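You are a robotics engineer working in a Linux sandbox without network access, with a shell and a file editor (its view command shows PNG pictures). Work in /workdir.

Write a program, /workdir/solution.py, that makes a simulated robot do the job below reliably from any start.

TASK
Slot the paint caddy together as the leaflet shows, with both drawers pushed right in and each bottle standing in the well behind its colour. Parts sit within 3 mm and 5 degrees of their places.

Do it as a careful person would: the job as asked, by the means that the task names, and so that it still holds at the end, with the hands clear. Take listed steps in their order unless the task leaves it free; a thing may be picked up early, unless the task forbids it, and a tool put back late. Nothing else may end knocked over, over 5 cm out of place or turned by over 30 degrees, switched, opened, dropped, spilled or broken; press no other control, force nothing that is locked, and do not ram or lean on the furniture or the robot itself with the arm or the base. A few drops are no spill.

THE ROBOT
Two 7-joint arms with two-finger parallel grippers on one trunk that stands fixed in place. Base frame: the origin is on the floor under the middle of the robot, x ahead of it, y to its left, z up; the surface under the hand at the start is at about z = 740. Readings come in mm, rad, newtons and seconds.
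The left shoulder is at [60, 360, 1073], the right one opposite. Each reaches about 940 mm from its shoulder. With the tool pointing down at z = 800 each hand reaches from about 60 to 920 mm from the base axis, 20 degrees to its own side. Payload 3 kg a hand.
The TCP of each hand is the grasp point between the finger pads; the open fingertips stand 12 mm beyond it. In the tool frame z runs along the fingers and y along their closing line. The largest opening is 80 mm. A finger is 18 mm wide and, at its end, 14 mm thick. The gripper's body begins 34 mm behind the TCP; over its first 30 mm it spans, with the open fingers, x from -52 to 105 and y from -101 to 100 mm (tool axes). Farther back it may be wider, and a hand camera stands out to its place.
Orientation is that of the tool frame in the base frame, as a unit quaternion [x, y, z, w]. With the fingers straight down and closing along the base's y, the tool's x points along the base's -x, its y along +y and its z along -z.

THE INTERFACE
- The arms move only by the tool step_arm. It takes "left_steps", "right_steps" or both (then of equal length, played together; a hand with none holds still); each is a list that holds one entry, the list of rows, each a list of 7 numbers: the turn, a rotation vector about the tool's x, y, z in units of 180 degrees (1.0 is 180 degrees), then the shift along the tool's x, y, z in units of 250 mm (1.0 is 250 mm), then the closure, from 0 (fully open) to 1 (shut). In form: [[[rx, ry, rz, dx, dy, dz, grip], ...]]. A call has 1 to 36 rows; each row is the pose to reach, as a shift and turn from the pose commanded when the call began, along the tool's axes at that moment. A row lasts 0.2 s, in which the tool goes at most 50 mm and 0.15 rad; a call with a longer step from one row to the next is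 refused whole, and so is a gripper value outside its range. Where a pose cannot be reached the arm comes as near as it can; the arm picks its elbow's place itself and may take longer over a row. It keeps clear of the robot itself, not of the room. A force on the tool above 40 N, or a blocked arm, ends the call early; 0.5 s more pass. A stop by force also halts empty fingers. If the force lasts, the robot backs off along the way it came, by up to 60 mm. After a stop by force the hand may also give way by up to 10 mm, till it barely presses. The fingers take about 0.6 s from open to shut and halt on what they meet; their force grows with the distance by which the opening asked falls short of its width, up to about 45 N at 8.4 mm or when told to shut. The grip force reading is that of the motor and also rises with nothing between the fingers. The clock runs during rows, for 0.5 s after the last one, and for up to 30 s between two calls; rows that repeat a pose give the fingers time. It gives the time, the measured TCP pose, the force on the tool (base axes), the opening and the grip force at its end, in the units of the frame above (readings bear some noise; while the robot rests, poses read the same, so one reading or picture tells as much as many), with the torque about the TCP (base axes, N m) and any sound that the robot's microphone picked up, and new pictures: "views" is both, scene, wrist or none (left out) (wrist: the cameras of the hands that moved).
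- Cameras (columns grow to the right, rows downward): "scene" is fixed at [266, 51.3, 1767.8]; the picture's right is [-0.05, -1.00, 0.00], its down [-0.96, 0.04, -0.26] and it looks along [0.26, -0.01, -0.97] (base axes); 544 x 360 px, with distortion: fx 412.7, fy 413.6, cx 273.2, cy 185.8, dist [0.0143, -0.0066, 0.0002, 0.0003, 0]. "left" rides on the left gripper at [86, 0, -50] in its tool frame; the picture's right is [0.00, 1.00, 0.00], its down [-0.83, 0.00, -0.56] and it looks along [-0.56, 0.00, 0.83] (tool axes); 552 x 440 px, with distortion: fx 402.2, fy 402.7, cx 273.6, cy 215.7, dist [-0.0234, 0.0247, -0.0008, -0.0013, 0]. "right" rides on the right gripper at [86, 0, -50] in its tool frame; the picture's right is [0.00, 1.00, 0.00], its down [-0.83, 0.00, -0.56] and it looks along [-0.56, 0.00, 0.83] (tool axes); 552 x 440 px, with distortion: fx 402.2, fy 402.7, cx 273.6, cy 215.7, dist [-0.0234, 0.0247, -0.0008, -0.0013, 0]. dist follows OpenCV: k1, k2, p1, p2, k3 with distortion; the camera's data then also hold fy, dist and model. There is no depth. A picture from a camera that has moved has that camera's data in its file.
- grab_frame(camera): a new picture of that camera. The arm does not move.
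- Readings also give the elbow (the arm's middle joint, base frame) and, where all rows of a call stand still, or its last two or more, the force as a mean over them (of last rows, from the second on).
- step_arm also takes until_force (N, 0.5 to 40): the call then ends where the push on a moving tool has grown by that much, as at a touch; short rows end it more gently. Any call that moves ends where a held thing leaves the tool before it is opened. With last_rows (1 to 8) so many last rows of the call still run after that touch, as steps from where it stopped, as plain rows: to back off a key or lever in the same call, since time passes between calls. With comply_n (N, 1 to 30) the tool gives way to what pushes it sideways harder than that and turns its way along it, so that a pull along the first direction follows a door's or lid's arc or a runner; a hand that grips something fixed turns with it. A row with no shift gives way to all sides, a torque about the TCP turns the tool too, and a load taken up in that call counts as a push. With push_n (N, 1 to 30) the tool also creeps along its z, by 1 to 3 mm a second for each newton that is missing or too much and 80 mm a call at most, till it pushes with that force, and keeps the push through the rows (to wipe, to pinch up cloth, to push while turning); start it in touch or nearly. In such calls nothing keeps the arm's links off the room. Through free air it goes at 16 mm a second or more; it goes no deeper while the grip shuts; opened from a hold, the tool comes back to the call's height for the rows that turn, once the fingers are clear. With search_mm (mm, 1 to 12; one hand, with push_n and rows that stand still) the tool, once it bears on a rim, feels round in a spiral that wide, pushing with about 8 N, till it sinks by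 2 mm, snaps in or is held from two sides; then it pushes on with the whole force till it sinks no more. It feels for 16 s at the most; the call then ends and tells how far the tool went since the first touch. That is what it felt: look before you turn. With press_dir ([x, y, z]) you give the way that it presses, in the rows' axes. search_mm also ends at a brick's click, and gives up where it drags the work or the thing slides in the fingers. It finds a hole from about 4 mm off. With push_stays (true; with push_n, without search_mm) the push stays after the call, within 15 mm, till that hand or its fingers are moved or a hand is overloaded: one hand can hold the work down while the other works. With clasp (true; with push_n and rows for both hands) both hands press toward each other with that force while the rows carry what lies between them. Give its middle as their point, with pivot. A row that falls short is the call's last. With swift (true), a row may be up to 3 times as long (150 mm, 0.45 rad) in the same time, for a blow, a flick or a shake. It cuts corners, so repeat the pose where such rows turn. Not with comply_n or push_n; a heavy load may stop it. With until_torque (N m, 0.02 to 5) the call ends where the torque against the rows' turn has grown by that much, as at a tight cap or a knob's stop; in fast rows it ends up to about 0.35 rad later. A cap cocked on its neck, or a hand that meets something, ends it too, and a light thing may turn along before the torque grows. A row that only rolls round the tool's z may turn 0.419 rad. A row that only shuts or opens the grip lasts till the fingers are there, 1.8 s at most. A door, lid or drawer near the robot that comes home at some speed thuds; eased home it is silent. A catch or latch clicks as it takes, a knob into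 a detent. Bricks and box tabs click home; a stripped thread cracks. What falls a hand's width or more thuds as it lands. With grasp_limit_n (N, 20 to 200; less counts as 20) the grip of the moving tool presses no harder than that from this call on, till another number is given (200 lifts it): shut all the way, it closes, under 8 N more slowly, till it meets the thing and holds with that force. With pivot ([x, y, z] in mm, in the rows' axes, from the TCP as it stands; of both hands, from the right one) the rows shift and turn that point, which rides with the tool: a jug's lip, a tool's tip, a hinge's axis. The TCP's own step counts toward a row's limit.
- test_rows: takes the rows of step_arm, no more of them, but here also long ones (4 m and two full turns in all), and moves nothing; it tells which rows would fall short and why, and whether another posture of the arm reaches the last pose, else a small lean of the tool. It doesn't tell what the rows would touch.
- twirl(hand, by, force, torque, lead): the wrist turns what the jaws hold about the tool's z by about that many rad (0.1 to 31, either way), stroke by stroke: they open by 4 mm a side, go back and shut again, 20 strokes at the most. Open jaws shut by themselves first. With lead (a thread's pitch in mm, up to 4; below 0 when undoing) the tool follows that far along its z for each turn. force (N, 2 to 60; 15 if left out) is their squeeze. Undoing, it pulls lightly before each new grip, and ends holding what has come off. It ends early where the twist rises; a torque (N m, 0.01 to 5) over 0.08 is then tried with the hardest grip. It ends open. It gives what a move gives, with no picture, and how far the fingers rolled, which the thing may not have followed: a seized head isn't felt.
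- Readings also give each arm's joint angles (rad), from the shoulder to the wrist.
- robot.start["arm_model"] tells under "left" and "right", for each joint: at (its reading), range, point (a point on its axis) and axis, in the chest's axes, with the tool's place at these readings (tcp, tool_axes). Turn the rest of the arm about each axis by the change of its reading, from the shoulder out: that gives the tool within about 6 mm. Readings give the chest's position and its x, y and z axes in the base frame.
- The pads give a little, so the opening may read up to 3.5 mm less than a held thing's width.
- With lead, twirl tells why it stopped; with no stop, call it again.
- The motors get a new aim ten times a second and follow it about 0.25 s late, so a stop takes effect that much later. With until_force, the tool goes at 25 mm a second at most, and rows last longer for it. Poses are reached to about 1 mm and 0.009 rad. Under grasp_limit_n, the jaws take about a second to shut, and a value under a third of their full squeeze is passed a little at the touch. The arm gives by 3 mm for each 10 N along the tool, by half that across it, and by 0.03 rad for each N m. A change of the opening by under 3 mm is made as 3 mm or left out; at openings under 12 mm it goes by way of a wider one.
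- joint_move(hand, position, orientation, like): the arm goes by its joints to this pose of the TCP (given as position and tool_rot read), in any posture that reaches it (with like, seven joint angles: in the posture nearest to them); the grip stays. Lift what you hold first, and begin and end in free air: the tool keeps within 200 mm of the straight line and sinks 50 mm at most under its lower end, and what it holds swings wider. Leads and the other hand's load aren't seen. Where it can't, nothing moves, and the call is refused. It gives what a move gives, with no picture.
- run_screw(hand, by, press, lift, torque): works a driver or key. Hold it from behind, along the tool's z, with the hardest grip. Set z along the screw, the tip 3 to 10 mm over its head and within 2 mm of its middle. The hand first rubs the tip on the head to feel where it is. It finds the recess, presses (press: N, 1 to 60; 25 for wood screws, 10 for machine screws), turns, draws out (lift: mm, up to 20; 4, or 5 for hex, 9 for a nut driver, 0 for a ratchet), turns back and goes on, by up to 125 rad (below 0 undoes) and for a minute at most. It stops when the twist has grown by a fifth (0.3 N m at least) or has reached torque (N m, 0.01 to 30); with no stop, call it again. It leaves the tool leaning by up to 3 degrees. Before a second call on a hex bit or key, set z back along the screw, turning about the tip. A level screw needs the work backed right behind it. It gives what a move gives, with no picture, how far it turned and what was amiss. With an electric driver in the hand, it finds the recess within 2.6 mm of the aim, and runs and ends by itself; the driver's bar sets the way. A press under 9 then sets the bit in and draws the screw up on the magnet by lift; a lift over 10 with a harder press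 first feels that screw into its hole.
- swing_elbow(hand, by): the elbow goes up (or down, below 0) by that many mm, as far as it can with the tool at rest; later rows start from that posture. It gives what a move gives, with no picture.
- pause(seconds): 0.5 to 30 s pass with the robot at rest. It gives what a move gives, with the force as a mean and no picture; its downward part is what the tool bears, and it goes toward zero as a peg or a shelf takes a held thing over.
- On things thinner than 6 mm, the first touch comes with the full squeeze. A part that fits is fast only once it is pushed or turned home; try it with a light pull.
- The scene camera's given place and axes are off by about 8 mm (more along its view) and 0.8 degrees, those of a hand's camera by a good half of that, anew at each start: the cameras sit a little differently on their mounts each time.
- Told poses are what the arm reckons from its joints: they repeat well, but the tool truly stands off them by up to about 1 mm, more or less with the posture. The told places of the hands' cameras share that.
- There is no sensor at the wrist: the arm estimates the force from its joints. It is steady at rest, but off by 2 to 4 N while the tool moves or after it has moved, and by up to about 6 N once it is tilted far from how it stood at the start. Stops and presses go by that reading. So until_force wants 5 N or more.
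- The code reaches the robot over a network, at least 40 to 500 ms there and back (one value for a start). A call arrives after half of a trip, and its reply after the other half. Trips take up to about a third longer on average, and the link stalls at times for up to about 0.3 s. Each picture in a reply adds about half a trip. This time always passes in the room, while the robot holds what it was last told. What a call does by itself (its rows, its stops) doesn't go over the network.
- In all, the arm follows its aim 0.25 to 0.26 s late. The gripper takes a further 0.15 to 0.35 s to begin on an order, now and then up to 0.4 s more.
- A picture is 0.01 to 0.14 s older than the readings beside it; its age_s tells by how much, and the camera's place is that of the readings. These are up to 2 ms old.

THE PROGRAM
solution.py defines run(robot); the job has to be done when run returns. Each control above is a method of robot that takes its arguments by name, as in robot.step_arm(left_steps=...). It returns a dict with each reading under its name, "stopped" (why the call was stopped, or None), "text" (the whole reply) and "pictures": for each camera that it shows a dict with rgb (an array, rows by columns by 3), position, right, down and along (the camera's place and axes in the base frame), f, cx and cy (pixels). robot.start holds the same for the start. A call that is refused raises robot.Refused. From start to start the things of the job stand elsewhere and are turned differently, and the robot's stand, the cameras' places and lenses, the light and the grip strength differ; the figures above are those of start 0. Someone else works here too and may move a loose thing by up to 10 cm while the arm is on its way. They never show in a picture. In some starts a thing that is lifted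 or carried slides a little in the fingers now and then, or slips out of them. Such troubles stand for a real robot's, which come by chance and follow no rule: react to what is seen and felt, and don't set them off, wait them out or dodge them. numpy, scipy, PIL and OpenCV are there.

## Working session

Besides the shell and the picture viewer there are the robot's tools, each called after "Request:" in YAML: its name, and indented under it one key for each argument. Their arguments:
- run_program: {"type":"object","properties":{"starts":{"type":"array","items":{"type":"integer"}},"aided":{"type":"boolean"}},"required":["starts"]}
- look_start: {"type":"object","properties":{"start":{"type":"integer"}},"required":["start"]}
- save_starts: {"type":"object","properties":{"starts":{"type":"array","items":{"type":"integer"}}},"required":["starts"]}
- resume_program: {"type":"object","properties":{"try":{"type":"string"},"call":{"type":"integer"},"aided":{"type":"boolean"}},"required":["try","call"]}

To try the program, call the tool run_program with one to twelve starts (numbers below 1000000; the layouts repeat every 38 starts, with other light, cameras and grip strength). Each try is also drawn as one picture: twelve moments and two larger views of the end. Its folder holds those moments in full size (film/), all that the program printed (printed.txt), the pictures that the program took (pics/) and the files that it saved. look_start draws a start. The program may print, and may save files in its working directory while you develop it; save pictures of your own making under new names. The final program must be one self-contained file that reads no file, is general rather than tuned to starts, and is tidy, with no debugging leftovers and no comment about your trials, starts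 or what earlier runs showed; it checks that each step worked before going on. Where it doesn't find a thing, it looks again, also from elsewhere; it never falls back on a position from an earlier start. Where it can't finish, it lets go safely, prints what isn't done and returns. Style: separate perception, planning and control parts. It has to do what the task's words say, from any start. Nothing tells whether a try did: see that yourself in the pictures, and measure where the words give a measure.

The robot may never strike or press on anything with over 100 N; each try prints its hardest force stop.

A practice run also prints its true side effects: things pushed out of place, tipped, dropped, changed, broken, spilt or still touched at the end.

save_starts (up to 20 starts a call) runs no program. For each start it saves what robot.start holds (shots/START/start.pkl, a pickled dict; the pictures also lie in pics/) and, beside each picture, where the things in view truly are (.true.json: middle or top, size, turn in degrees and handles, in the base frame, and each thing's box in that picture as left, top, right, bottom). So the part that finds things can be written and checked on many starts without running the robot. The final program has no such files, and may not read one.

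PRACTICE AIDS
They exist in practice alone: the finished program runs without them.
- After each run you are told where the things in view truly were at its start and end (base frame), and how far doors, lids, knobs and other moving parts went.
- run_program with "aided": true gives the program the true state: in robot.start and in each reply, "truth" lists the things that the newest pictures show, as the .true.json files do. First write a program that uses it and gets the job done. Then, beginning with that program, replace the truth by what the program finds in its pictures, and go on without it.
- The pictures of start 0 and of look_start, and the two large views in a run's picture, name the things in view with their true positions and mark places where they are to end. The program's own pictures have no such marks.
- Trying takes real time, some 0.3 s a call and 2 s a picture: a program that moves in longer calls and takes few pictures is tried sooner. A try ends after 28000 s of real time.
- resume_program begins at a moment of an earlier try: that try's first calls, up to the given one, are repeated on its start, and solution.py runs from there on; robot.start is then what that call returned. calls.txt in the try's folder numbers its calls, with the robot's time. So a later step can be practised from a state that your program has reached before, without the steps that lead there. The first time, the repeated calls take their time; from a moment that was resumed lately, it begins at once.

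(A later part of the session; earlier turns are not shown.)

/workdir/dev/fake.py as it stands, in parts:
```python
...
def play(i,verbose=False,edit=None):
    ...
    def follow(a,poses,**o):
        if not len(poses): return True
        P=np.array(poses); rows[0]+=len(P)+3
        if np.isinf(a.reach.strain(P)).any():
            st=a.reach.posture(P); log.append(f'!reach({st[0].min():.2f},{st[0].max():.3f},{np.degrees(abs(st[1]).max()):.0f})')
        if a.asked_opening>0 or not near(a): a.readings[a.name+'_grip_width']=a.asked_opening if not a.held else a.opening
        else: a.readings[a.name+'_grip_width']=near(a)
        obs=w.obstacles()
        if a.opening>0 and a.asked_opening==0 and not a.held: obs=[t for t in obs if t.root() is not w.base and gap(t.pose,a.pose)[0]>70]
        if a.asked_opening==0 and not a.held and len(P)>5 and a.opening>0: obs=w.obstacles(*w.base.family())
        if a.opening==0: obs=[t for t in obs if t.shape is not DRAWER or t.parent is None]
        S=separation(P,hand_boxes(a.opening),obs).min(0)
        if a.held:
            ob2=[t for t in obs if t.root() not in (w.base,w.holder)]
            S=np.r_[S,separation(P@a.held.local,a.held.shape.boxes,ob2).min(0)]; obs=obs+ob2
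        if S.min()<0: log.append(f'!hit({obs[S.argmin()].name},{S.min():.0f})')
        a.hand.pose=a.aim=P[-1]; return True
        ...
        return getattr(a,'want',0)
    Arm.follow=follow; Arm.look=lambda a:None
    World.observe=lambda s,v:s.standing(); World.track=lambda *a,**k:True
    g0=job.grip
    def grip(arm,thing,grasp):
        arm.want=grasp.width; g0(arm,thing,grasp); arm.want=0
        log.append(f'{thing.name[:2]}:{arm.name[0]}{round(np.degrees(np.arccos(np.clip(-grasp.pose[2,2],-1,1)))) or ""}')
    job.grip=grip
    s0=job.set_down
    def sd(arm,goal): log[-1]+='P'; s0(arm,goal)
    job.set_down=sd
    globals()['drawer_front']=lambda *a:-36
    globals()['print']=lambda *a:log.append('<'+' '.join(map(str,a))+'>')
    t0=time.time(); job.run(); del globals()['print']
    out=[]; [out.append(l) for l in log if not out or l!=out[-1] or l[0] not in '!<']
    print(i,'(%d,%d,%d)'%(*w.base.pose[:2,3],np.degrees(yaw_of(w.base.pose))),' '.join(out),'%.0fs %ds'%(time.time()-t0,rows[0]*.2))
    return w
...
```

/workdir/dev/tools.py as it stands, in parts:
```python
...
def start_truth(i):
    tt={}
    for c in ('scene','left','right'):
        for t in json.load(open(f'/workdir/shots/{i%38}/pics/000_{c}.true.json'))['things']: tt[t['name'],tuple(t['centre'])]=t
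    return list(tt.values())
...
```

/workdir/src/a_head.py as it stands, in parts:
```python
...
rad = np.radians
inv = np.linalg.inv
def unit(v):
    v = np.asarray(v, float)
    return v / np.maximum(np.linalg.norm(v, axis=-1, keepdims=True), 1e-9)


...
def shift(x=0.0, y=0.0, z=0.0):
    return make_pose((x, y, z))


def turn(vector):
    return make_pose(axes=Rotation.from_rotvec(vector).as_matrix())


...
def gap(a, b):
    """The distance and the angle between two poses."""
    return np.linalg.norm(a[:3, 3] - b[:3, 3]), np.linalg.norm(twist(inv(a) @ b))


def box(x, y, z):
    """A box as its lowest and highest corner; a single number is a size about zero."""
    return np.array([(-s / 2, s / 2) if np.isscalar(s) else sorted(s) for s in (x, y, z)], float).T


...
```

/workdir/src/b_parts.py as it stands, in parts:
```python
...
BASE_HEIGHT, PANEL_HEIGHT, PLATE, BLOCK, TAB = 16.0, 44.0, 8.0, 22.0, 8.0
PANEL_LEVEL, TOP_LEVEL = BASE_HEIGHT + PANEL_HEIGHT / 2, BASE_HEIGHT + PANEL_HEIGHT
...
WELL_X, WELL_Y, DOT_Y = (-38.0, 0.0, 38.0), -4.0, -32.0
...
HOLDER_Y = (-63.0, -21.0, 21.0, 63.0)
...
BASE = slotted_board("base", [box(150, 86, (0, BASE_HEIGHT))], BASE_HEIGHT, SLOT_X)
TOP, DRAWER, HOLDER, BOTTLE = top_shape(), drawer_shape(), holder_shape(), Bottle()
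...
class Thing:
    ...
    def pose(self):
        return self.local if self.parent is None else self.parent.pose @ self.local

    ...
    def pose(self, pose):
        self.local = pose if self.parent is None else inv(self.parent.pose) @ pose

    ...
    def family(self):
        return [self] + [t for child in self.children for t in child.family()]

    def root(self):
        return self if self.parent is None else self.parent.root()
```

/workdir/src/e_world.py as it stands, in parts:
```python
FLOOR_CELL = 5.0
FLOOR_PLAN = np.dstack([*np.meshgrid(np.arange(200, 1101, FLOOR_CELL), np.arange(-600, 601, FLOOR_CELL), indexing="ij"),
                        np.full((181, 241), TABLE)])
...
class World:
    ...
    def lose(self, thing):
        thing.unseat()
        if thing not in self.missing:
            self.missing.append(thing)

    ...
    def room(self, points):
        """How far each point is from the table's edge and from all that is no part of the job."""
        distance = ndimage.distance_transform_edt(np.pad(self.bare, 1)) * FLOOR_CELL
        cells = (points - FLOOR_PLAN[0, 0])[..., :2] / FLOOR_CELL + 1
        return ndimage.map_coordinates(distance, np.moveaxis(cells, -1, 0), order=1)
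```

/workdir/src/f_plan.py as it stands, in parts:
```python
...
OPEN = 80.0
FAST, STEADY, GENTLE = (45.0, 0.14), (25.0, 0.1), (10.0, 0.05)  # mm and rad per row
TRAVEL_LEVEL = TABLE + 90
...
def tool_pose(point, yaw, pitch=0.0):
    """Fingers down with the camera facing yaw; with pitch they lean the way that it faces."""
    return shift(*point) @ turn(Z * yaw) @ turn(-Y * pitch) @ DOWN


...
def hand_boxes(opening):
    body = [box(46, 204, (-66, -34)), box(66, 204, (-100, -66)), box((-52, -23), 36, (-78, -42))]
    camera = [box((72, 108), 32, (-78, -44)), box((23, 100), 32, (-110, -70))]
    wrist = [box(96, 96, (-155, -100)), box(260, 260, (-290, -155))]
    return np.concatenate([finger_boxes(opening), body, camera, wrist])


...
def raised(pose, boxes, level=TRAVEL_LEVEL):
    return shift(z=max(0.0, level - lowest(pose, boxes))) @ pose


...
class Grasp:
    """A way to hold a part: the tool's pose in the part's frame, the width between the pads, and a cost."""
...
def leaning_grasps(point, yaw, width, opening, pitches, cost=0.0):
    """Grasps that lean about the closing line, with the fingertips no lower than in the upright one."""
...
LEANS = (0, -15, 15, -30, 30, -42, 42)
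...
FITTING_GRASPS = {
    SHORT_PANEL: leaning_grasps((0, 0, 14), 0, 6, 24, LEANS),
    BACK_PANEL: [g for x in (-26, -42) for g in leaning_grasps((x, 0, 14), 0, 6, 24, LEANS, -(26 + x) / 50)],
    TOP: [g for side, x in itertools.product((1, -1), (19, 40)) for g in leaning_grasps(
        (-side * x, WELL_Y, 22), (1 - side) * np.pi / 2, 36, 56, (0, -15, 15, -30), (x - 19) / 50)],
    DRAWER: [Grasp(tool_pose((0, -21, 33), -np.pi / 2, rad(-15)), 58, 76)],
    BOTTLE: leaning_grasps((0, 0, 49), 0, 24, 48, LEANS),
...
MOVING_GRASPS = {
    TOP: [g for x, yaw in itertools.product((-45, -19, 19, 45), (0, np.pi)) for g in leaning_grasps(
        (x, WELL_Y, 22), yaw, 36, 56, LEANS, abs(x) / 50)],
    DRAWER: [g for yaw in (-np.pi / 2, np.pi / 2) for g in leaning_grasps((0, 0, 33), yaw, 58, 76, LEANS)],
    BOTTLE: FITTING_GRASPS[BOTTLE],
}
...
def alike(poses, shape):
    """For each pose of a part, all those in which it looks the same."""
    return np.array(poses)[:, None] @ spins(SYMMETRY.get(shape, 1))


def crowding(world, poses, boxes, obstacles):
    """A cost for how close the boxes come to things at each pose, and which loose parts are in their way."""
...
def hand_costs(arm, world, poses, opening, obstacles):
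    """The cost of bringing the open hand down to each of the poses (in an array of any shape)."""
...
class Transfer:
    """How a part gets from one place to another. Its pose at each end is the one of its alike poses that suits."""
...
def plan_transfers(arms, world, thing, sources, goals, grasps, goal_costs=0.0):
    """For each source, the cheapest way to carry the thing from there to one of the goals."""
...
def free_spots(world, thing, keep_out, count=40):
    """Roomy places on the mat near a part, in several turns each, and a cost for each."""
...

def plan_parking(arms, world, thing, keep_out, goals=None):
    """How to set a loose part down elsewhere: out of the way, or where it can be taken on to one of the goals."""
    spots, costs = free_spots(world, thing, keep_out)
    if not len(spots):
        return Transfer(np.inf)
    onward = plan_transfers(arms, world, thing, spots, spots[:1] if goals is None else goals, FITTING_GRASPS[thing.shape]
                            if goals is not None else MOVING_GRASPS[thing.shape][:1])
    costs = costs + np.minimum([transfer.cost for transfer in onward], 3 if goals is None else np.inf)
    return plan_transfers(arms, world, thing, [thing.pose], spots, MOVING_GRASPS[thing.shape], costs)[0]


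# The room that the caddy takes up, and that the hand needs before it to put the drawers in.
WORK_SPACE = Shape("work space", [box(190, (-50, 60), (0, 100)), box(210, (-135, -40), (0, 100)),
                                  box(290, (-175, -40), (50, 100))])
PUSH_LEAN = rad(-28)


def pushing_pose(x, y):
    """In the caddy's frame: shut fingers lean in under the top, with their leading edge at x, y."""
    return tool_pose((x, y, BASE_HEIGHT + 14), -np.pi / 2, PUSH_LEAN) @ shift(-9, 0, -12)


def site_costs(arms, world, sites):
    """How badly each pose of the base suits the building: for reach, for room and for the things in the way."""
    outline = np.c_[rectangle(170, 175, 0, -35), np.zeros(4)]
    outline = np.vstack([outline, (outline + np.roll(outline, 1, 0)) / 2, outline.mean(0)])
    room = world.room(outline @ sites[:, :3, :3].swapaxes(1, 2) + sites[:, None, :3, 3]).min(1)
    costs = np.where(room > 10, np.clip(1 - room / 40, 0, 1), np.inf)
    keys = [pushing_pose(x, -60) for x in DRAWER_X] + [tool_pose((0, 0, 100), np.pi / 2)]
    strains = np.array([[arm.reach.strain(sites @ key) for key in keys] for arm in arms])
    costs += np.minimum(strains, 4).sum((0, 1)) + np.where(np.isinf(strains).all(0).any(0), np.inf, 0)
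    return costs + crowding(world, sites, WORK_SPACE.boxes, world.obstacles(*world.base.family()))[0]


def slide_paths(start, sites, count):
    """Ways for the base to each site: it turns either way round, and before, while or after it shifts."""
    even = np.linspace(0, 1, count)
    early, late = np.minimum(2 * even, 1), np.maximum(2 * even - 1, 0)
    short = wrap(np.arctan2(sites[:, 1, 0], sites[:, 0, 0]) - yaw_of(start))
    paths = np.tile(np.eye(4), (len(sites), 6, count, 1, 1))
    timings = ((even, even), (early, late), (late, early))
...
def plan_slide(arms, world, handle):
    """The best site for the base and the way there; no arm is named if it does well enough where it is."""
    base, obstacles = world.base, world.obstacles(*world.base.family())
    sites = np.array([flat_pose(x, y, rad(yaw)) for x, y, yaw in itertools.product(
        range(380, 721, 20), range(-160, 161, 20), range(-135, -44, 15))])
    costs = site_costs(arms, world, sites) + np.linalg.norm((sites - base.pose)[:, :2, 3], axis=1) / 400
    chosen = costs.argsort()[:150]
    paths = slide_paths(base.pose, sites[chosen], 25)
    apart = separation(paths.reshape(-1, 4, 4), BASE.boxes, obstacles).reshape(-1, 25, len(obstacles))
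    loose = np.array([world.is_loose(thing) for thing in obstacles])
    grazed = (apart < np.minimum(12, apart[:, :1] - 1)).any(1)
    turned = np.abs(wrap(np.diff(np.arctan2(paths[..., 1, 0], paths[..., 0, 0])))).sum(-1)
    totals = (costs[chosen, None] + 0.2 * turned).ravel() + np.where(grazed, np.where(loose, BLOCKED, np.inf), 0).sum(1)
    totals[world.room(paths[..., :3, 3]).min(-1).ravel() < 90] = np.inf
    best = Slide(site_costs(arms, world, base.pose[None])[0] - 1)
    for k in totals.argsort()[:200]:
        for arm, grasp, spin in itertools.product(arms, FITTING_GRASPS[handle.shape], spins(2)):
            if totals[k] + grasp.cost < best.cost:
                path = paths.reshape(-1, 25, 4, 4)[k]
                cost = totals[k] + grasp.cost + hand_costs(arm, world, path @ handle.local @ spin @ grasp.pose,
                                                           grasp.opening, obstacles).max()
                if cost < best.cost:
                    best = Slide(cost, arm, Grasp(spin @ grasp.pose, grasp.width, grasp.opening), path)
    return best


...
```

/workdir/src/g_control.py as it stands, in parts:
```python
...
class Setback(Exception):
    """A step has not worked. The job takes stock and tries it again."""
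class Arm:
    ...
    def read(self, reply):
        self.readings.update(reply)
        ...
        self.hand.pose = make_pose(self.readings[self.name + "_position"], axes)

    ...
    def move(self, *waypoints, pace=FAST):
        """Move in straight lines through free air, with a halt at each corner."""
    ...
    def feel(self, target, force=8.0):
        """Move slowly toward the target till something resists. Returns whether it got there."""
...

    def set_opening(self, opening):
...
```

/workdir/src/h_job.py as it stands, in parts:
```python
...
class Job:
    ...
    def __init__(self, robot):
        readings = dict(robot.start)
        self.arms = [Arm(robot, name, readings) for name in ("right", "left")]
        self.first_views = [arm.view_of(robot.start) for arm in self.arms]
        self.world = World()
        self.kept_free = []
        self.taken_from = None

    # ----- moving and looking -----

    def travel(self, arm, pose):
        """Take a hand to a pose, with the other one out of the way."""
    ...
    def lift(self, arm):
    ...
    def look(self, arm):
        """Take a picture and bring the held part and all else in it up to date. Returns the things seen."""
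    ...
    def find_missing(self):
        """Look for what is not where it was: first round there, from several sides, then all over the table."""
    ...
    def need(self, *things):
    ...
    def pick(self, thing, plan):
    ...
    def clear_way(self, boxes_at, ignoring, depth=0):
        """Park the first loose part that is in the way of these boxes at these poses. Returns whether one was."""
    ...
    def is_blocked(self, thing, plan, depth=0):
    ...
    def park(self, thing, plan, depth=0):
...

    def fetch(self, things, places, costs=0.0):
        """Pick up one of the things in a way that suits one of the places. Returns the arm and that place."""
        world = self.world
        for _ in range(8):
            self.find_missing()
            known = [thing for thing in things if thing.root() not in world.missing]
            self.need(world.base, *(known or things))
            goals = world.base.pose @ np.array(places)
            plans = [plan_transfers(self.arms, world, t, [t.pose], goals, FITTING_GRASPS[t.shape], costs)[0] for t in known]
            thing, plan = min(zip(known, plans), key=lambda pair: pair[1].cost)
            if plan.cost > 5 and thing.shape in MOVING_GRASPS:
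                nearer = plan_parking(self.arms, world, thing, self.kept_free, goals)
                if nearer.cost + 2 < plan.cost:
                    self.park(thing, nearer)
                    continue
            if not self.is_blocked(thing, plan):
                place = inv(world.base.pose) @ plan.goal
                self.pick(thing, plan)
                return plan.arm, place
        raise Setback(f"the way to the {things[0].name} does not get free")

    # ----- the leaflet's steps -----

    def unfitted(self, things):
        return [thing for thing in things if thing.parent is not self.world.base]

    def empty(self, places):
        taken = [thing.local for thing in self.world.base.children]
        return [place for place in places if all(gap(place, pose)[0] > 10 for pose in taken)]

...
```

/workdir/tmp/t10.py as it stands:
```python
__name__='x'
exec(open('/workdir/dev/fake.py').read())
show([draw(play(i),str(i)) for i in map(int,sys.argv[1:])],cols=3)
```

View /workdir/tmp/a.png

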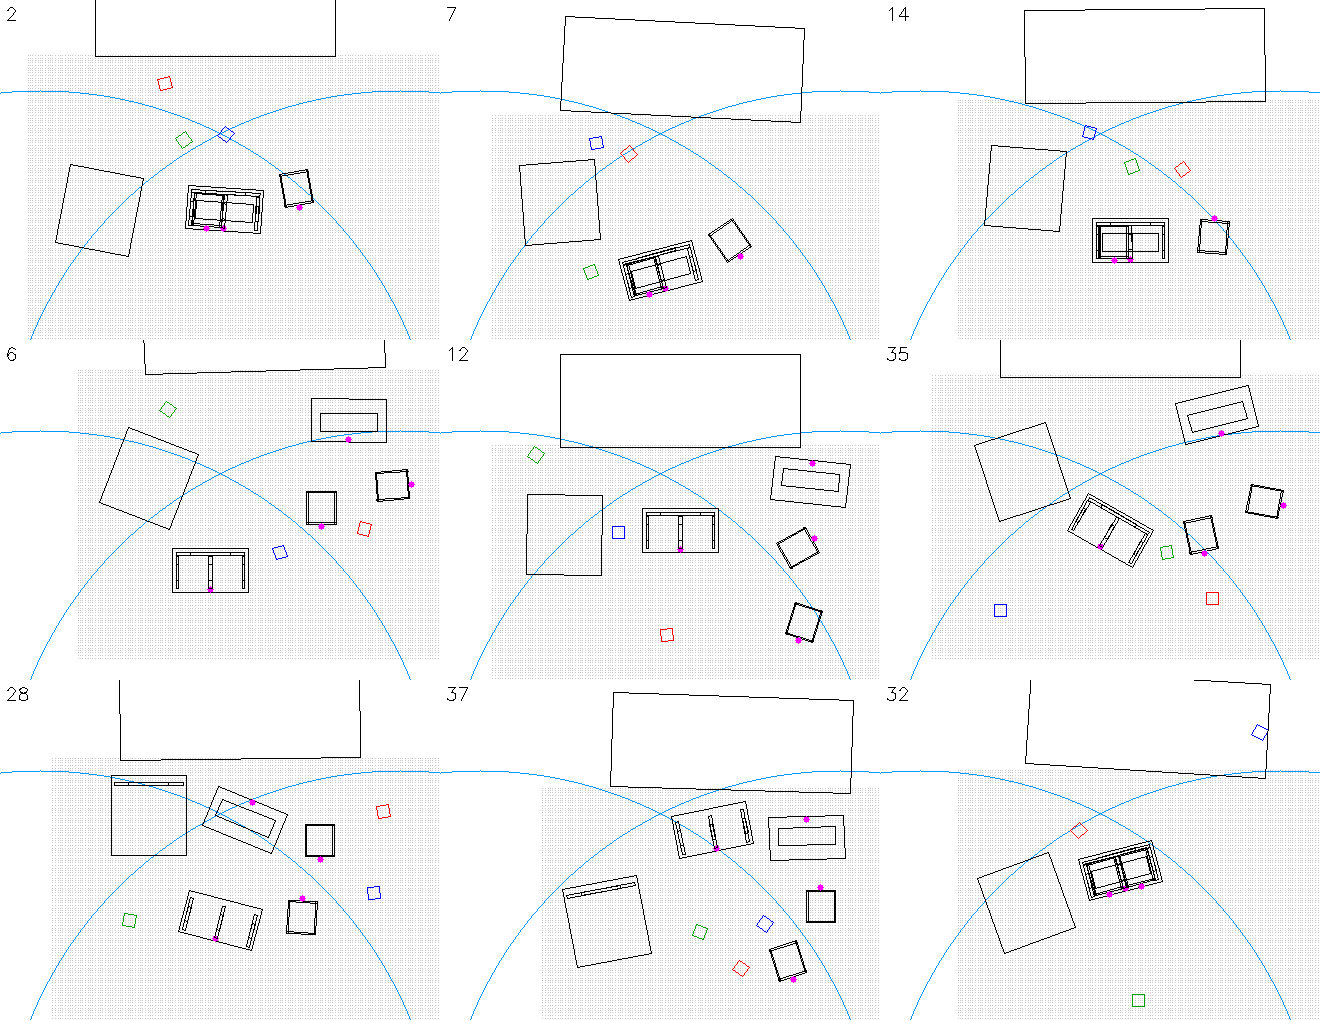

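```bash
cd /workdir && python3 - <<'EOF'
p='src/f_plan.py'; s=open(p).read()
s=s.replace('''    DRAWER: [Grasp(tool_pose((0, -21, 33), -np.pi / 2, rad(-15)), 58, 76)],''','''    DRAWER: [Grasp(tool_pose((0, -21, 36), -np.pi / 2, rad(-15)), 58, 76)],''')
s=s.replace('''    DRAWER: [g for yaw in (-np.pi / 2, np.pi / 2) for g in leaning_grasps((0, 0, 33), yaw, 58, 76, LEANS)],
''','''    DRAWER: [g for yaw, width in ((-90, 58), (90, 58), (0, 66), (180, 66)) for g in leaning_grasps(
        (0, 0, 40), rad(yaw), width, min(width + 18, OPEN), LEANS, (width - 58) / 16)],
''')
old=s[s.index('def plan_parking'):s.index('# The room that the caddy')]
new='''def plan_parking(arms, world, thing, keep_out, goals=None):
    """How to set a loose part down elsewhere: out of the way, or where it can be taken on to one of the goals."""
    spots, costs = free_spots(world, thing, keep_out)
    if not len(spots):
        return Transfer(np.inf)
    grasps = FITTING_GRASPS[thing.shape]
    if goals is None:
        poses = alike(spots, thing.shape) @ grasps[0].pose
        later = [hand_costs(arm, world, poses, grasps[0].opening, world.obstacles(thing)).min(1) for arm in arms]
        costs = costs + np.minimum(np.min(later, axis=0), 4)
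    else:
        costs = costs + [transfer.cost for transfer in plan_transfers(arms, world, thing, spots, goals, grasps)]
    return plan_transfers(arms, world, thing, [thing.pose], spots, MOVING_GRASPS[thing.shape], costs)[0]


@dataclass
class Drag:
    """How a part that cannot be taken where it lies is hooked with the fingertips and drawn along the table."""
    cost: float
    arm: object = None
    opening: float = 0.0
    start: np.ndarray = None
    way: np.ndarray = None


# Edges to hook behind: the middle of the edge, the height of the face under it, its inward yaw and its length.
HOOKS = {
    TOP: [((0, WELL_Y + 18 * s, BLOCK), 14, -90 * s, 114) for s in (-1, 1)] + [
        ((57 * s, WELL_Y, BLOCK), 14, 90 + 90 * s, 36) for s in (-1, 1)],
    BASE: [((0, 43 * s, BASE_HEIGHT), 15, -90 * s, 150) for s in (-1, 1)] + [
        ((75 * s, 0, BASE_HEIGHT), 15, 90 + 90 * s, 86) for s in (-1, 1)],
    HOLDER: [((0, HOLDER_Y[3] + 3, PANEL_LEVEL + 30), 35, -90, 138)] + [
        ((75 * s, 0, BASE_HEIGHT), 15, 90 + 90 * s, 160) for s in (-1, 1)],
}


def plan_drag(arms, world, thing, distances, onward):
    """The drag after which the next step is cheapest; onward gives that step's cost as things then stand."""
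    best, before, obstacles = Drag(np.inf), thing.pose, world.obstacles(*thing.family())
    for (point, height, inward, length), distance in itertools.product(HOOKS.get(thing.shape, []), distances):
        way = shift(*distance * (before @ turn(Z * rad(inward)))[:3, 0])
        opening = np.clip(length - 40, 0, 70)
        # The fingertips trail behind the hand, with the camera on either side of it.
        starts = np.array([before @ tool_pose(point, rad(inward + 90 - 90 * side), -side * lean) @ shift(
            15 * side, 0, (height - 2.5 + 5 * np.sin(lean)) / np.cos(lean) - 12)
            for side in (1, -1) for lean in rad((0, 14, 28))])
        ends = way @ starts
        swept = np.array([shift(*way[:3, 3] * share) @ before for share in (0.3, 0.65, 1)])
        on_mat = world.room(swept[-1][:3, 3]) > min(100, world.room(before[:3, 3]))
        cost = distance / 100 + crowding(world, swept, thing.shape.boxes, obstacles)[0].max() + (0 if on_mat else np.inf)
        hands = np.array([np.maximum(hand_costs(arm, world, starts, opening, world.obstacles()),
                                     hand_costs(arm, world, ends, opening, obstacles)) for arm in arms])
        if cost + hands.min() < best.cost:
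            thing.pose = swept[-1]
            cost += hands.min() + onward()
            thing.pose = before
            if cost < best.cost:
                which, lean = np.unravel_index(hands.argmin(), hands.shape)
                best = Drag(cost, arms[which], opening, starts[lean], way)
    return best


'''
s=s.replace(old,new)
s=s.replace('''                                  box(290, (-175, -40), (50, 100))])''','''                                  box(290, (-175, -40), (50, 100)), box(340, (-110, 145), (92, 130))])''')
s=s.replace('''    totals[world.room(paths[..., :3, 3]).min(-1).ravel() < 90] = np.inf
''','''    totals[world.room(paths[..., :3, 3]).min(-1).ravel() < min(90, world.room(base.pose[:3, 3]) - 10)] = np.inf
''')
open(p,'w').write(s)

p='src/e_world.py'; s=open(p).read()
s=s.replace('''        cells = (points - FLOOR_PLAN[0, 0])[..., :2] / FLOOR_CELL + 1
        return ndimage.map_coordinates(distance, np.moveaxis(cells, -1, 0), order=1)
''','''        cells = (points - FLOOR_PLAN[0, 0]).reshape(-1, 3)[:, :2] / FLOOR_CELL + 1
        return ndimage.map_coordinates(distance, cells.T, order=1).reshape(points.shape[:-1])
''')
open(p,'w').write(s)

p='src/h_job.py'; s=open(p).read()
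old=s[s.index('    def fetch(self'):s.index("    # ----- the leaflet's steps")]
new='''    def draw_nearer(self, things, onward):
        """Drag one of the things to where the next step becomes possible, or clear the way for that."""
        world = self.world
        limits = [self.holder_play if thing is world.holder else 100 for thing in things]
        plans = [plan_drag(self.arms, world, thing, [d for d in (18, 35, 55, 75, 100) if d <= limit], onward)
                 for thing, limit in zip(things, limits)]
        thing, drag = min(zip(things, plans), key=lambda pair: pair[1].cost)
        if drag.arm is None:
            raise Setback(f"the {things[0].name} is out of reach")
        arm, boxes, planned = drag.arm, hand_boxes(drag.opening), thing.pose
        shifts = [shift(*drag.way[:3, 3] * share) for share in (0, 0.3, 0.65, 1)]
        if self.clear_way([(boxes, shifts @ drag.start), (thing.shape.boxes, shifts[1:] @ planned)], thing.family()):
            return
        arm.set_opening(drag.opening)
        self.travel(arm, raised(drag.start, boxes, TRAVEL_LEVEL + 15))
        self.look(arm)
        if thing in world.missing or gap(planned, thing.pose)[0] > 10:
            raise Setback(f"the {thing.name} has been moved")
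        start = thing.pose @ inv(planned) @ drag.start
        if not arm.feel(start, 10):
            raise Setback(f"the fingers met something on the way behind the {thing.name}")
        distance = np.linalg.norm(drag.way[:3, 3])
        arm.feel(shift(*drag.way[:3, 3] * (1 + 5 / distance)) @ start, 20)
        thing.pose = drag.way @ thing.pose
        self.holder_play -= distance * (thing is world.holder)
        arm.move(shift(*-6 * unit(drag.way[:3, 3])) @ arm.aim, pace=GENTLE)
        self.lift(arm)
        if thing not in self.look(arm)[1]:
            world.lose(thing)

    def fetch(self, things, places, costs=0.0):
        """Pick up one of the things in a way that suits one of the places. Returns the arm and that place."""
        world = self.world

        def direct(thing):
            goals = world.base.pose @ np.array(places)
            return plan_transfers(self.arms, world, thing, [thing.pose], goals, FITTING_GRASPS[thing.shape], costs)[0]

        def by_stages(thing):
            if thing.shape not in MOVING_GRASPS:
                return Transfer(np.inf)
            return plan_parking(self.arms, world, thing, self.kept_free, world.base.pose @ np.array(places))

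        for _ in range(10):
            self.find_missing()
            known = [thing for thing in things if thing.root() not in world.missing]
            self.need(world.base, *(known or things))
            thing, plan = min(((thing, direct(thing)) for thing in known), key=lambda pair: pair[1].cost)
            staged = by_stages(thing) if plan.cost > 5 else Transfer(np.inf)
            if staged.cost + 2 < plan.cost:
                self.park(thing, staged)
            elif plan.arm is None:
                self.draw_nearer([thing.root(), world.base], lambda: min(direct(thing).cost, by_stages(thing).cost + 4))
            elif not self.is_blocked(thing, plan):
                place = inv(world.base.pose) @ plan.goal
                self.pick(thing, plan)
                return plan.arm, place
        raise Setback(f"the way to the {things[0].name} does not get free")

'''
s=s.replace(old,new)
s=s.replace('''        self.taken_from = None

''','''        self.taken_from = None
        self.holder_play = 36.0  # how far the holder may still be shifted

''',1)
open(p,'w').write(s)
p='dev/fake.py'; s=open(p).read()
s=s.replace("        if S.min()<0: log","        if S.min()<0 and sys._getframe(1).f_code.co_name!='site_base' and not (sys._getframe(2).f_code.co_name=='draw_nearer' and o.get('until_force')==20): log")
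s=s.replace("    s0=job.set_down\n","    d0=job.draw_nearer\n    def dn(th,on):\n        b=[t.pose for t in th]; d0(th,on); log.extend(f'DRAG-{t.name[:6]}{gap(p,t.pose)[0]:.0f}' for t,p in zip(th,b) if gap(p,t.pose)[0]>1)\n    job.draw_nearer=dn\n    s0=job.set_down\n")
open(p,'w').write(s)
EOF
python3 dev/fake.py 2>&1 | cut -c1-250; python3 - <<'EOF'
exec(open('/workdir/dev/tools.py').read())
print([(t['name'],t['centre']) for t in start_truth(32) if 'wash' in t['name'] or 'leaf' in t['name']])
EOF
```

```text
0 (499,59,-75) sh:l sh:r sh:l sh:l ba:l to:r dr:r15 dr:r15 bl:r gr:r re:l 1s 314s
1 (640,-20,-105) sh:l sh:l sh:l sh:l ba:l to:r dr:r15 dr:rP dr:r15 bl:l30 gr:r30 re:r 1s 339s
2 (622,-8,-94) sh:l sh:l sh:l ba:l to:r15 dr:r15 dr:rP dr:r15 bl:r15 gr:l re:l30 1s 333s
3 (499,-79,-105) sh:l sh:r sh:l sh:l ba:l to:r dr:r15 dr:rP dr:r15 bl:l gr:l re:l15 1s 336s
4 (420,120,-89) sh:l sh:r sh:l sh:l ba:l to:r dr:r15 dr:r15 bl:l gr:l re:r 1s 320s
5 (660,-100,-89) sh:l sh:r sh:l sh:l15 ba:l to:r15 dr:l15 dr:r15P dr:r15 bl:r gr:r re:r 1s 354s
6 (580,20,-89) sh:l15 sh:r sh:l sh:l ba:l DRAG-top35 to:r dr:r15 dr:rP dr:r15 bl:r gr:l42 re:r 2s 390s
7 (500,0,-74) sh:l sh:r sh:l sh:l ba:l to:r dr:r15 dr:rP dr:r15 bl:l15 gr:l re:l 1s 337s
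8 (500,20,-75) sh:r gr:rP sh:r sh:l sh:l ba:l to:r dr:r15 dr:rP dr:r15 bl:r gr:r re:r 2s 362s
9 (500,159,-75) sh:l sh:l sh:l sh:l bl:rP sh:l ba:l to:r dr:r15 dr:r15 bl:r gr:l re:l 2s 352s
10 (700,-79,-59) sh:r sh:r sh:l sh:r15 ba:l to:r dr:r15 dr:r15 bl:r gr:r re:r15 1s 340s
11 (639,-79,-105) sh:r to:rP sh:r sh:l sh:l ba:l to:r dr:r15 dr:r15 bl:r gr:r15 re:r 2s 342s
12 (660,-40,-89) sh:l dr:rP sh:r sh:l sh:l ba:l DRAG-top35 to:r15 dr:r15 dr:r15 bl:l gr:l15 re:l 2s 364s
13 (719,60,-89) sh:l gr:lP sh:l sh:l sh:l ba:l15 to:r15P to:r dr:r15 dr:r15 bl:l gr:l re:l 2s 382s
14 (560,-60,-89) sh:l sh:r sh:l sh:l ba:l to:r dr:r15 dr:rP dr:r15 bl:l15 gr:r re:r 1s 361s
15 (540,160,-44) sh:l sh:l sh:l sh:l ba:l to:r30P to:r dr:r15 dr:r15 bl:l42 gr:l re:r15 2s 352s
16 (660,20,-74) sh:l sh:r sh:l sh:l ba:l to:r30P to:r dr:r15 dr:rP dr:r15 bl:r gr:r30 re:r15 2s 375s
17 (580,-20,-119) sh:l sh:r sh:l sh:l ba:l to:r15 dr:rP dr:r15 dr:rP dr:r15 bl:r gr:r re:r 2s 369s
18 (619,-19,-105) sh:l sh:r sh:l sh:l ba:l to:r dr:r15 dr:rP dr:r15 bl:r gr:l15 re:r15 1s 368s
19 (460,100,-44) sh:l sh:r sh:l sh:l ba:l to:r dr:r15 dr:rP dr:r15 bl:r15 gr:l re:l 1s 356s
20 (720,-60,-89) sh:r re:rP dr:rP sh:r sh:l sh:l15 ba:l15 to:r15 dr:r15 dr:r15 bl:r gr:l15 re:r 4s 381s
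21 (579,20,-89) sh:l sh:r sh:l sh:l ba:l to:r dr:r15 dr:r15 bl:r30 gr:l30 re:r 1s 339s
22 (659,-79,-120) sh:r15 gr:lP sh:r sh:l sh:l ba:l to:r dr:r15 dr:rP dr:r15 bl:r15 gr:l re:r 2s 366s
23 (499,-79,-119) sh:r gr:lP sh:r sh:l sh:l ba:l to:r dr:r15 dr:rP dr:r15 bl:r gr:l re:r30 2s 385s
24 (520,-40,-75) sh:l sh:r sh:l sh:l ba:l to:r dr:r15 dr:rP dr:r15 bl:r gr:l15 re:r 2s 355s
25 (500,80,-59) sh:l sh:r sh:l sh:l ba:l to:r dr:r15 dr:r15 bl:l gr:l15 re:r15 1s 323s
26 (680,60,-75) sh:l bl:rP sh:l sh:l sh:l ba:l to:r dr:r15 dr:r15 bl:l gr:l re:l 2s 345s
27 (500,20,-104) sh:l sh:r sh:l sh:l ba:l to:r30 dr:r15 dr:rP dr:r15 bl:l gr:l15 re:l 1s 339s
28 (560,0,-105) sh:l sh:r sh:l sh:l DRAG-panel 35 ba:l to:r30 !reach(0.88,0.894,159) dr:r15 dr:rP dr:r15 bl:r gr:l re:r 2s 368s
29 (680,80,-90) sh:l sh:l sh:l sh:l ba:l to:r15P to:r dr:r15 dr:r15 bl:l15 gr:l re:l 2s 338s
30 (580,-80,-105) sh:r re:lP gr:rP sh:r sh:l sh:r ba:l to:r dr:r15 dr:rP dr:r15 bl:l15 gr:r re:l 3s 407s
31 (540,-19,-74) sh:l sh:r sh:l sh:l ba:l re:rP to:l30 dr:r15 dr:rP dr:r15 bl:l gr:l15 re:r 2s 392s
32 (659,-40,-75) sh:r gr:lP sh:r sh:l sh:r ba:l to:r15 dr:r15 dr:r15P dr:r15 <blue bottle: the blue bottle is out of reach> <Not done: the blue bottle and all after it> 4s 309s
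33 (539,119,-60) sh:l15 sh:r sh:l sh:l ba:l to:rP to:r dr:r15 dr:rP dr:r15 bl:r gr:r re:r15 2s 375s
34 (540,-19,-75) sh:l sh:r sh:l sh:l ba:r to:r15P to:r dr:r15 dr:l15 bl:r gr:l re:l15 2s 356s
35 (660,-19,-120) sh:l re:rP bl:lP sh:l sh:l sh:l ba:l15 dr:rP DRAG-top100 to:r dr:r15 gr:rP dr:r15 bl:l gr:r re:r 7s 431s
36 (480,80,-75) sh:l sh:r sh:l sh:l ba:l to:r dr:r15 dr:r15 bl:r gr:l re:r 1s 342s
37 (660,-80,-74) sh:r gr:lP bl:rP sh:r sh:l sh:r ba:r to:r dr:r15 dr:rP dr:r15 bl:r gr:l re:r 2s 410s
[('sealed red wash', [740.0, 43.0, 779.0]), ('sealed green wash', [572.0, -70.0, 779.0]), ('sealed blue wash', [936.0, -319.0, 779.0])]
```

```bash
cd /workdir; wc -l src/*.py dev/*.py; cat src/a_head.py src/b_parts.py
```

```text
    94 src/a_head.py
   199 src/b_parts.py
   216 src/c_vision.py
   194 src/d_detect.py
   144 src/e_world.py
   399 src/f_plan.py
   115 src/g_control.py
   476 src/h_job.py
    28 dev/e1.py
    39 dev/e2.py
    26 dev/e3.py
    20 dev/e4.py
    39 dev/e5.py
    21 dev/e6.py
    21 dev/e7.py
    51 dev/fake.py
    40 dev/lib0.py
    83 dev/tools.py
  2205 total
"""Assemble the paint caddy: panels, top, drawers and bottles, in the leaflet's order.

The file has five parts: geometry and part models, perception, planning, control and the job.
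Lengths are in mm, angles in rad, and poses are 4 x 4 matrices in the robot's base frame.
"""
import itertools
from dataclasses import dataclass, field

import cv2
import numpy as np
from scipy import ndimage
from scipy.spatial.transform import Rotation

# ======================================================================================
# Geometry
# ======================================================================================

TABLE = 740.0
X, Y, Z = np.eye(3)
rad = np.radians
inv = np.linalg.inv


def unit(v):
    v = np.asarray(v, float)
    return v / np.maximum(np.linalg.norm(v, axis=-1, keepdims=True), 1e-9)


def wrap(angle):
    return (angle + np.pi) % (2 * np.pi) - np.pi


def make_pose(position=(0, 0, 0), axes=None):
    pose = np.eye(4)
    pose[:3, 3] = position
    if axes is not None:
        pose[:3, :3] = axes
    return pose


def shift(x=0.0, y=0.0, z=0.0):
    return make_pose((x, y, z))


def turn(vector):
    return make_pose(axes=Rotation.from_rotvec(vector).as_matrix())


def twist(pose):
    """The rotation vector of a pose."""
    return Rotation.from_matrix(pose[:3, :3]).as_rotvec()


def nudge(six):
    """The pose for a shift (first three numbers) and a rotation vector (last three)."""
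    return shift(*six[:3]) @ turn(six[3:])


def flat_pose(x, y, yaw, z=TABLE):
    return shift(x, y, z) @ turn(Z * yaw)


def yaw_of(pose):
    return np.arctan2(pose[1, 0], pose[0, 0])


def carry(pose, points):
    return np.asarray(points, float) @ pose[:3, :3].T + pose[:3, 3]


def gap(a, b):
    """The distance and the angle between two poses."""
    return np.linalg.norm(a[:3, 3] - b[:3, 3]), np.linalg.norm(twist(inv(a) @ b))


def box(x, y, z):
    """A box as its lowest and highest corner; a single number is a size about zero."""
    return np.array([(-s / 2, s / 2) if np.isscalar(s) else sorted(s) for s in (x, y, z)], float).T


def corners(boxes):
    picks = np.array(list(itertools.product((0, 1), repeat=3)))
    return np.concatenate([b[picks, np.arange(3)] for b in boxes])


def rays_blocked(starts, end, boxes):
    """Which of the straight lines from the starts to the end pass through one of the boxes."""
    way = end - starts
    way = np.where(np.abs(way) < 1e-9, 1e-9, way)[:, None]
    a, b = ((boxes[:, k] + inset - starts[:, None]) / way for k, inset in ((0, 0.05), (1, -0.05)))
    enter, leave = np.minimum(a, b).max(2), np.maximum(a, b).min(2)
    return ((enter < leave) & (leave > 0) & (enter < 1)).any(1)


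# ======================================================================================
# Part models
# ======================================================================================

def rectangle(width, depth, x=0.0, y=0.0):
    return np.array([(-1, -1), (1, -1), (1, 1), (-1, 1)]) * (width / 2, depth / 2) + (x, y)


def circle(radius, x=0.0, y=0.0, sides=24):
    angles = np.arange(sides) * 2 * np.pi / sides
    return radius / np.cos(np.pi / sides) * np.c_[np.cos(angles), np.sin(angles)] + (x, y)


class Shape:
    """A rigid part: boxes that fill it, and sample points along its square edges.

    Each sample has the normals and widths of its two faces, and a sign: 1 on a ridge, -1 in a fold.
    """

    def __init__(self, kind, boxes):
        self.kind = kind
        self.boxes = np.array(boxes)
        self.hiding = self.boxes
        self.corners = corners(self.boxes)
        self.samples = np.zeros((0, 12))

    def add_edge(self, start, end, normals, widths, sign=1):
        length = np.linalg.norm(end - start)
        count = max(1, round(length / (3 if length > 10 else 1.5)))
        for share in (np.arange(count) + 0.75) / (count + 0.5):
            row = np.r_[start + share * (end - start), normals[0], normals[1], widths, sign]
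            self.samples = np.vstack([self.samples, row])

    def add_rim(self, outline, level, wall, facing=1, sign=1, axes=np.eye(3)):
        """Edges round a flat face; the outline runs anticlockwise round material, clockwise round a hole."""
        points = np.c_[outline, np.full(len(outline), level)] @ axes
        for start, end in zip(points, np.roll(points, -1, 0)):
            outward = unit(np.cross(end - start, np.cross(axes[0], axes[1])))
            self.add_edge(start, end, (facing * axes[2], outward), (20, wall), sign)

    def add_prism(self, outline, low, high, on_face=False, axes=np.eye(3)):
        """Edges of an extruded outline, which may stand on another face of the part."""
        self.add_rim(outline, high, high - low, axes=axes)
        self.add_rim(outline, low, high - low, *((1, -1) if on_face else (-1, 1)), axes=axes)
        points = np.c_[outline, np.zeros(len(outline))] @ axes
        normal = np.cross(axes[0], axes[1])
        for before, point, after in zip(np.roll(points, 1, 0), points, np.roll(points, -1, 0)):
            sides = np.array([point - before, after - point])
            self.add_edge(point + low * axes[2], point + high * axes[2], unit(np.cross(sides, normal)),
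                          np.linalg.norm(sides, axis=1), np.sign(np.cross(*sides) @ normal))

    def edges(self, eye, up):
        """The edges that face the eye: points, tangents, and for the rim of a lit face the way into it."""
        points, normals = self.samples[:, :3], self.samples[:, 3:9].reshape(-1, 2, 3)
        widths, ridge = self.samples[:, 9:11], self.samples[:, 11] > 0
        distance = np.linalg.norm(eye - points, axis=1, keepdims=True)
        facing = np.einsum("nkj,nj->nk", normals, (eye - points) / distance)
        tangents = np.cross(normals[:, 0], normals[:, 1])
        lit = (normals @ up > 0.7) & (facing > 0.1)
        inward = -self.samples[:, 11:] * (lit[:, :, None] * normals[:, ::-1]).sum(1)
        broad = (facing * widths / distance).max(1) > 0.016
        outline = ridge & ((facing > 0).sum(1) == 1) & (broad | (np.abs(tangents @ up) > 0.5))
        crease = ridge & (facing > 0.2).all(1)
        keep = lit.any(1) & (ridge | (facing > 0.1).all(1)) | outline | crease
        return points[keep], tangents[keep], inward[keep]


class Bottle(Shape):
    """A turned part, whose edges depend on where it is seen from."""

    PROFILE = np.array([(12, 3), (12, 46), (8, 54), (9, 54), (9, 64), (5, 67), (3.5, 78)], float)

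    def __init__(self):
        super().__init__("bottle", [box(24, 24, (0, 50)), box(18, 18, (50, 65)), box(9, 9, (65, 78))])
        self.hiding = self.boxes * (0.7, 0.7, 1)

    def edges(self, eye, up):
        toward = unit([eye[0], eye[1], 0])
        across = np.cross(Z, toward)
        away = np.hypot(eye[0], eye[1])
        points, tangents = [], []
        for k in (0, 3, 5):
            (r0, z0), (r1, z1) = self.PROFILE[k:k + 2]
            slope = (r1 - r0) / (z1 - z0)
            cosine = (r0 + slope * (eye[2] - z0)) / max(away, 1e-3)
            if abs(cosine) < 0.8:
                for side, z in itertools.product((-1, 1), np.arange(z0 + 1.5, z1 - 1, 2.0)):
                    spoke = cosine * toward + side * np.sqrt(1 - cosine ** 2) * across
                    points.append((r0 + slope * (z - z0)) * spoke + z * Z)
                    tangents.append(unit(slope * spoke + Z))
        for radius, z, side in ((3.5, 78, -1), (9, 64, -1), (9, 54, 1), (12.3, 35, 1), (12.3, 16, 1)):
            for angle in np.linspace(-1, 1, 4 + int(radius / 2)):
                spoke = side * np.cos(angle) * toward + np.sin(angle) * across
                if side < 0 or away > 3 * radius:
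                    points.append(radius * spoke + z * Z)
                    tangents.append(np.cross(Z, spoke))
        return np.array(points), np.array(tangents), np.zeros((len(points), 3))


BASE_HEIGHT, PANEL_HEIGHT, PLATE, BLOCK, TAB = 16.0, 44.0, 8.0, 22.0, 8.0
PANEL_LEVEL, TOP_LEVEL = BASE_HEIGHT + PANEL_HEIGHT / 2, BASE_HEIGHT + PANEL_HEIGHT
SLOT_X, SLOT_Y, BACK_SLOT_Y = (-66.0, 0.0, 66.0), -4.0, 33.0
WELL_X, WELL_Y, DOT_Y = (-38.0, 0.0, 38.0), -4.0, -32.0
DRAWER_X, DRAWER_Y = (-33.0, 33.0), -3.0
HOLDER_Y = (-63.0, -21.0, 21.0, 63.0)


def slotted_board(kind, boxes, height, slots):
    shape = Shape(kind, boxes)
    shape.add_prism(rectangle(150, 86), 0, height)
    for x in slots:
        shape.add_rim(rectangle(6.5, 30.5, x, SLOT_Y)[::-1], height, 8)
    shape.add_rim(rectangle(80.5, 6.5, 0, BACK_SLOT_Y)[::-1], height, 8)
    return shape


def top_shape():
    block = box(114, (WELL_Y - 18, WELL_Y + 18), (PLATE, BLOCK))
    shape = slotted_board("top", [box(150, 86, (0, PLATE)), block], PLATE, SLOT_X[::2])
    shape.add_prism(rectangle(114, 36, 0, WELL_Y), PLATE, BLOCK, on_face=True)
    for x in WELL_X:
        shape.add_rim(circle(12.8, x, WELL_Y)[::-1], BLOCK, 15)
    return shape


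def panel_shape(kind, length, tab):
    """A panel about its middle: x along it, y through it, z from tab to tab (their bevels left out)."""
    shape = Shape(kind, [box(length, 6, PANEL_HEIGHT), box(tab, 6, 56.4)])
    side = [(tab / 2, -28.2), (tab / 2, -22), (length / 2, -22), (length / 2, 22), (tab / 2, 22), (tab / 2, 28.2)]
    shape.add_prism(np.vstack([side, -np.array(side)]), -3, 3, axes=np.array([X, Z, -Y]))
    return shape


def drawer_shape():
    """An open box; its white, notched front is toward -y."""
    walls = [box((26 * s, 29 * s), 66, (0, 42)) for s in (-1, 1)] + [box(58, (30, 33), (0, 42))]
    shape = Shape("drawer", walls + [box(58, (-33, -30), (0, 42)), box(58, 66, (0, 3))])
    shape.add_prism(rectangle(58, 66), 0, 42)
    shape.add_rim(rectangle(52, 60)[::-1], 42, 39)
    x, y, z = shape.samples[:, :3].T
    shape.samples = shape.samples[~((np.abs(x) < 13) & (y < -29) & (z > 41))]
    return shape


def holder_shape():
    shape = Shape("holder", [box(150, 160, (0, BASE_HEIGHT))])
    shape.add_prism(rectangle(150, 160), 0, BASE_HEIGHT)
    return shape


def leaflet_shape(ends=(-450, 450)):
    """The leaflet as a leaning wall: z runs up it from its lower edge, and it is read from -y."""
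    return Shape("leaflet", [box(ends, (-6, 200), (0, 300))])


LEAFLET_LEAN = rad(25)
BASE = slotted_board("base", [box(150, 86, (0, BASE_HEIGHT))], BASE_HEIGHT, SLOT_X)
TOP, DRAWER, HOLDER, BOTTLE = top_shape(), drawer_shape(), holder_shape(), Bottle()
SHORT_PANEL, BACK_PANEL = panel_shape("panel", 66, 30), panel_shape("panel", 138, 80)


class Thing:
    """One part in the room. A part that is seated in another one moves with it."""

    def __init__(self, name, shape, pose=np.eye(4), colour=None):
        self.name, self.shape, self.colour = name, shape, colour
        self.parent, self.children = None, []
        self.local = pose

    @property
    def pose(self):
        return self.local if self.parent is None else self.parent.pose @ self.local

    @pose.setter
    def pose(self, pose):
        self.local = pose if self.parent is None else inv(self.parent.pose) @ pose

    @property
    def upright(self):
        return self.pose[2, 2] > 0.97

    def seat(self, parent, local):
        self.unseat()
        self.parent, self.local = parent, local
        parent.children.append(self)

    def unseat(self):
        if self.parent is not None:
            self.local = self.pose
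            self.parent.children.remove(self)
            self.parent = None

    def family(self):
        return [self] + [t for child in self.children for t in child.family()]

    def root(self):
        return self if self.parent is None else self.parent.root()
```

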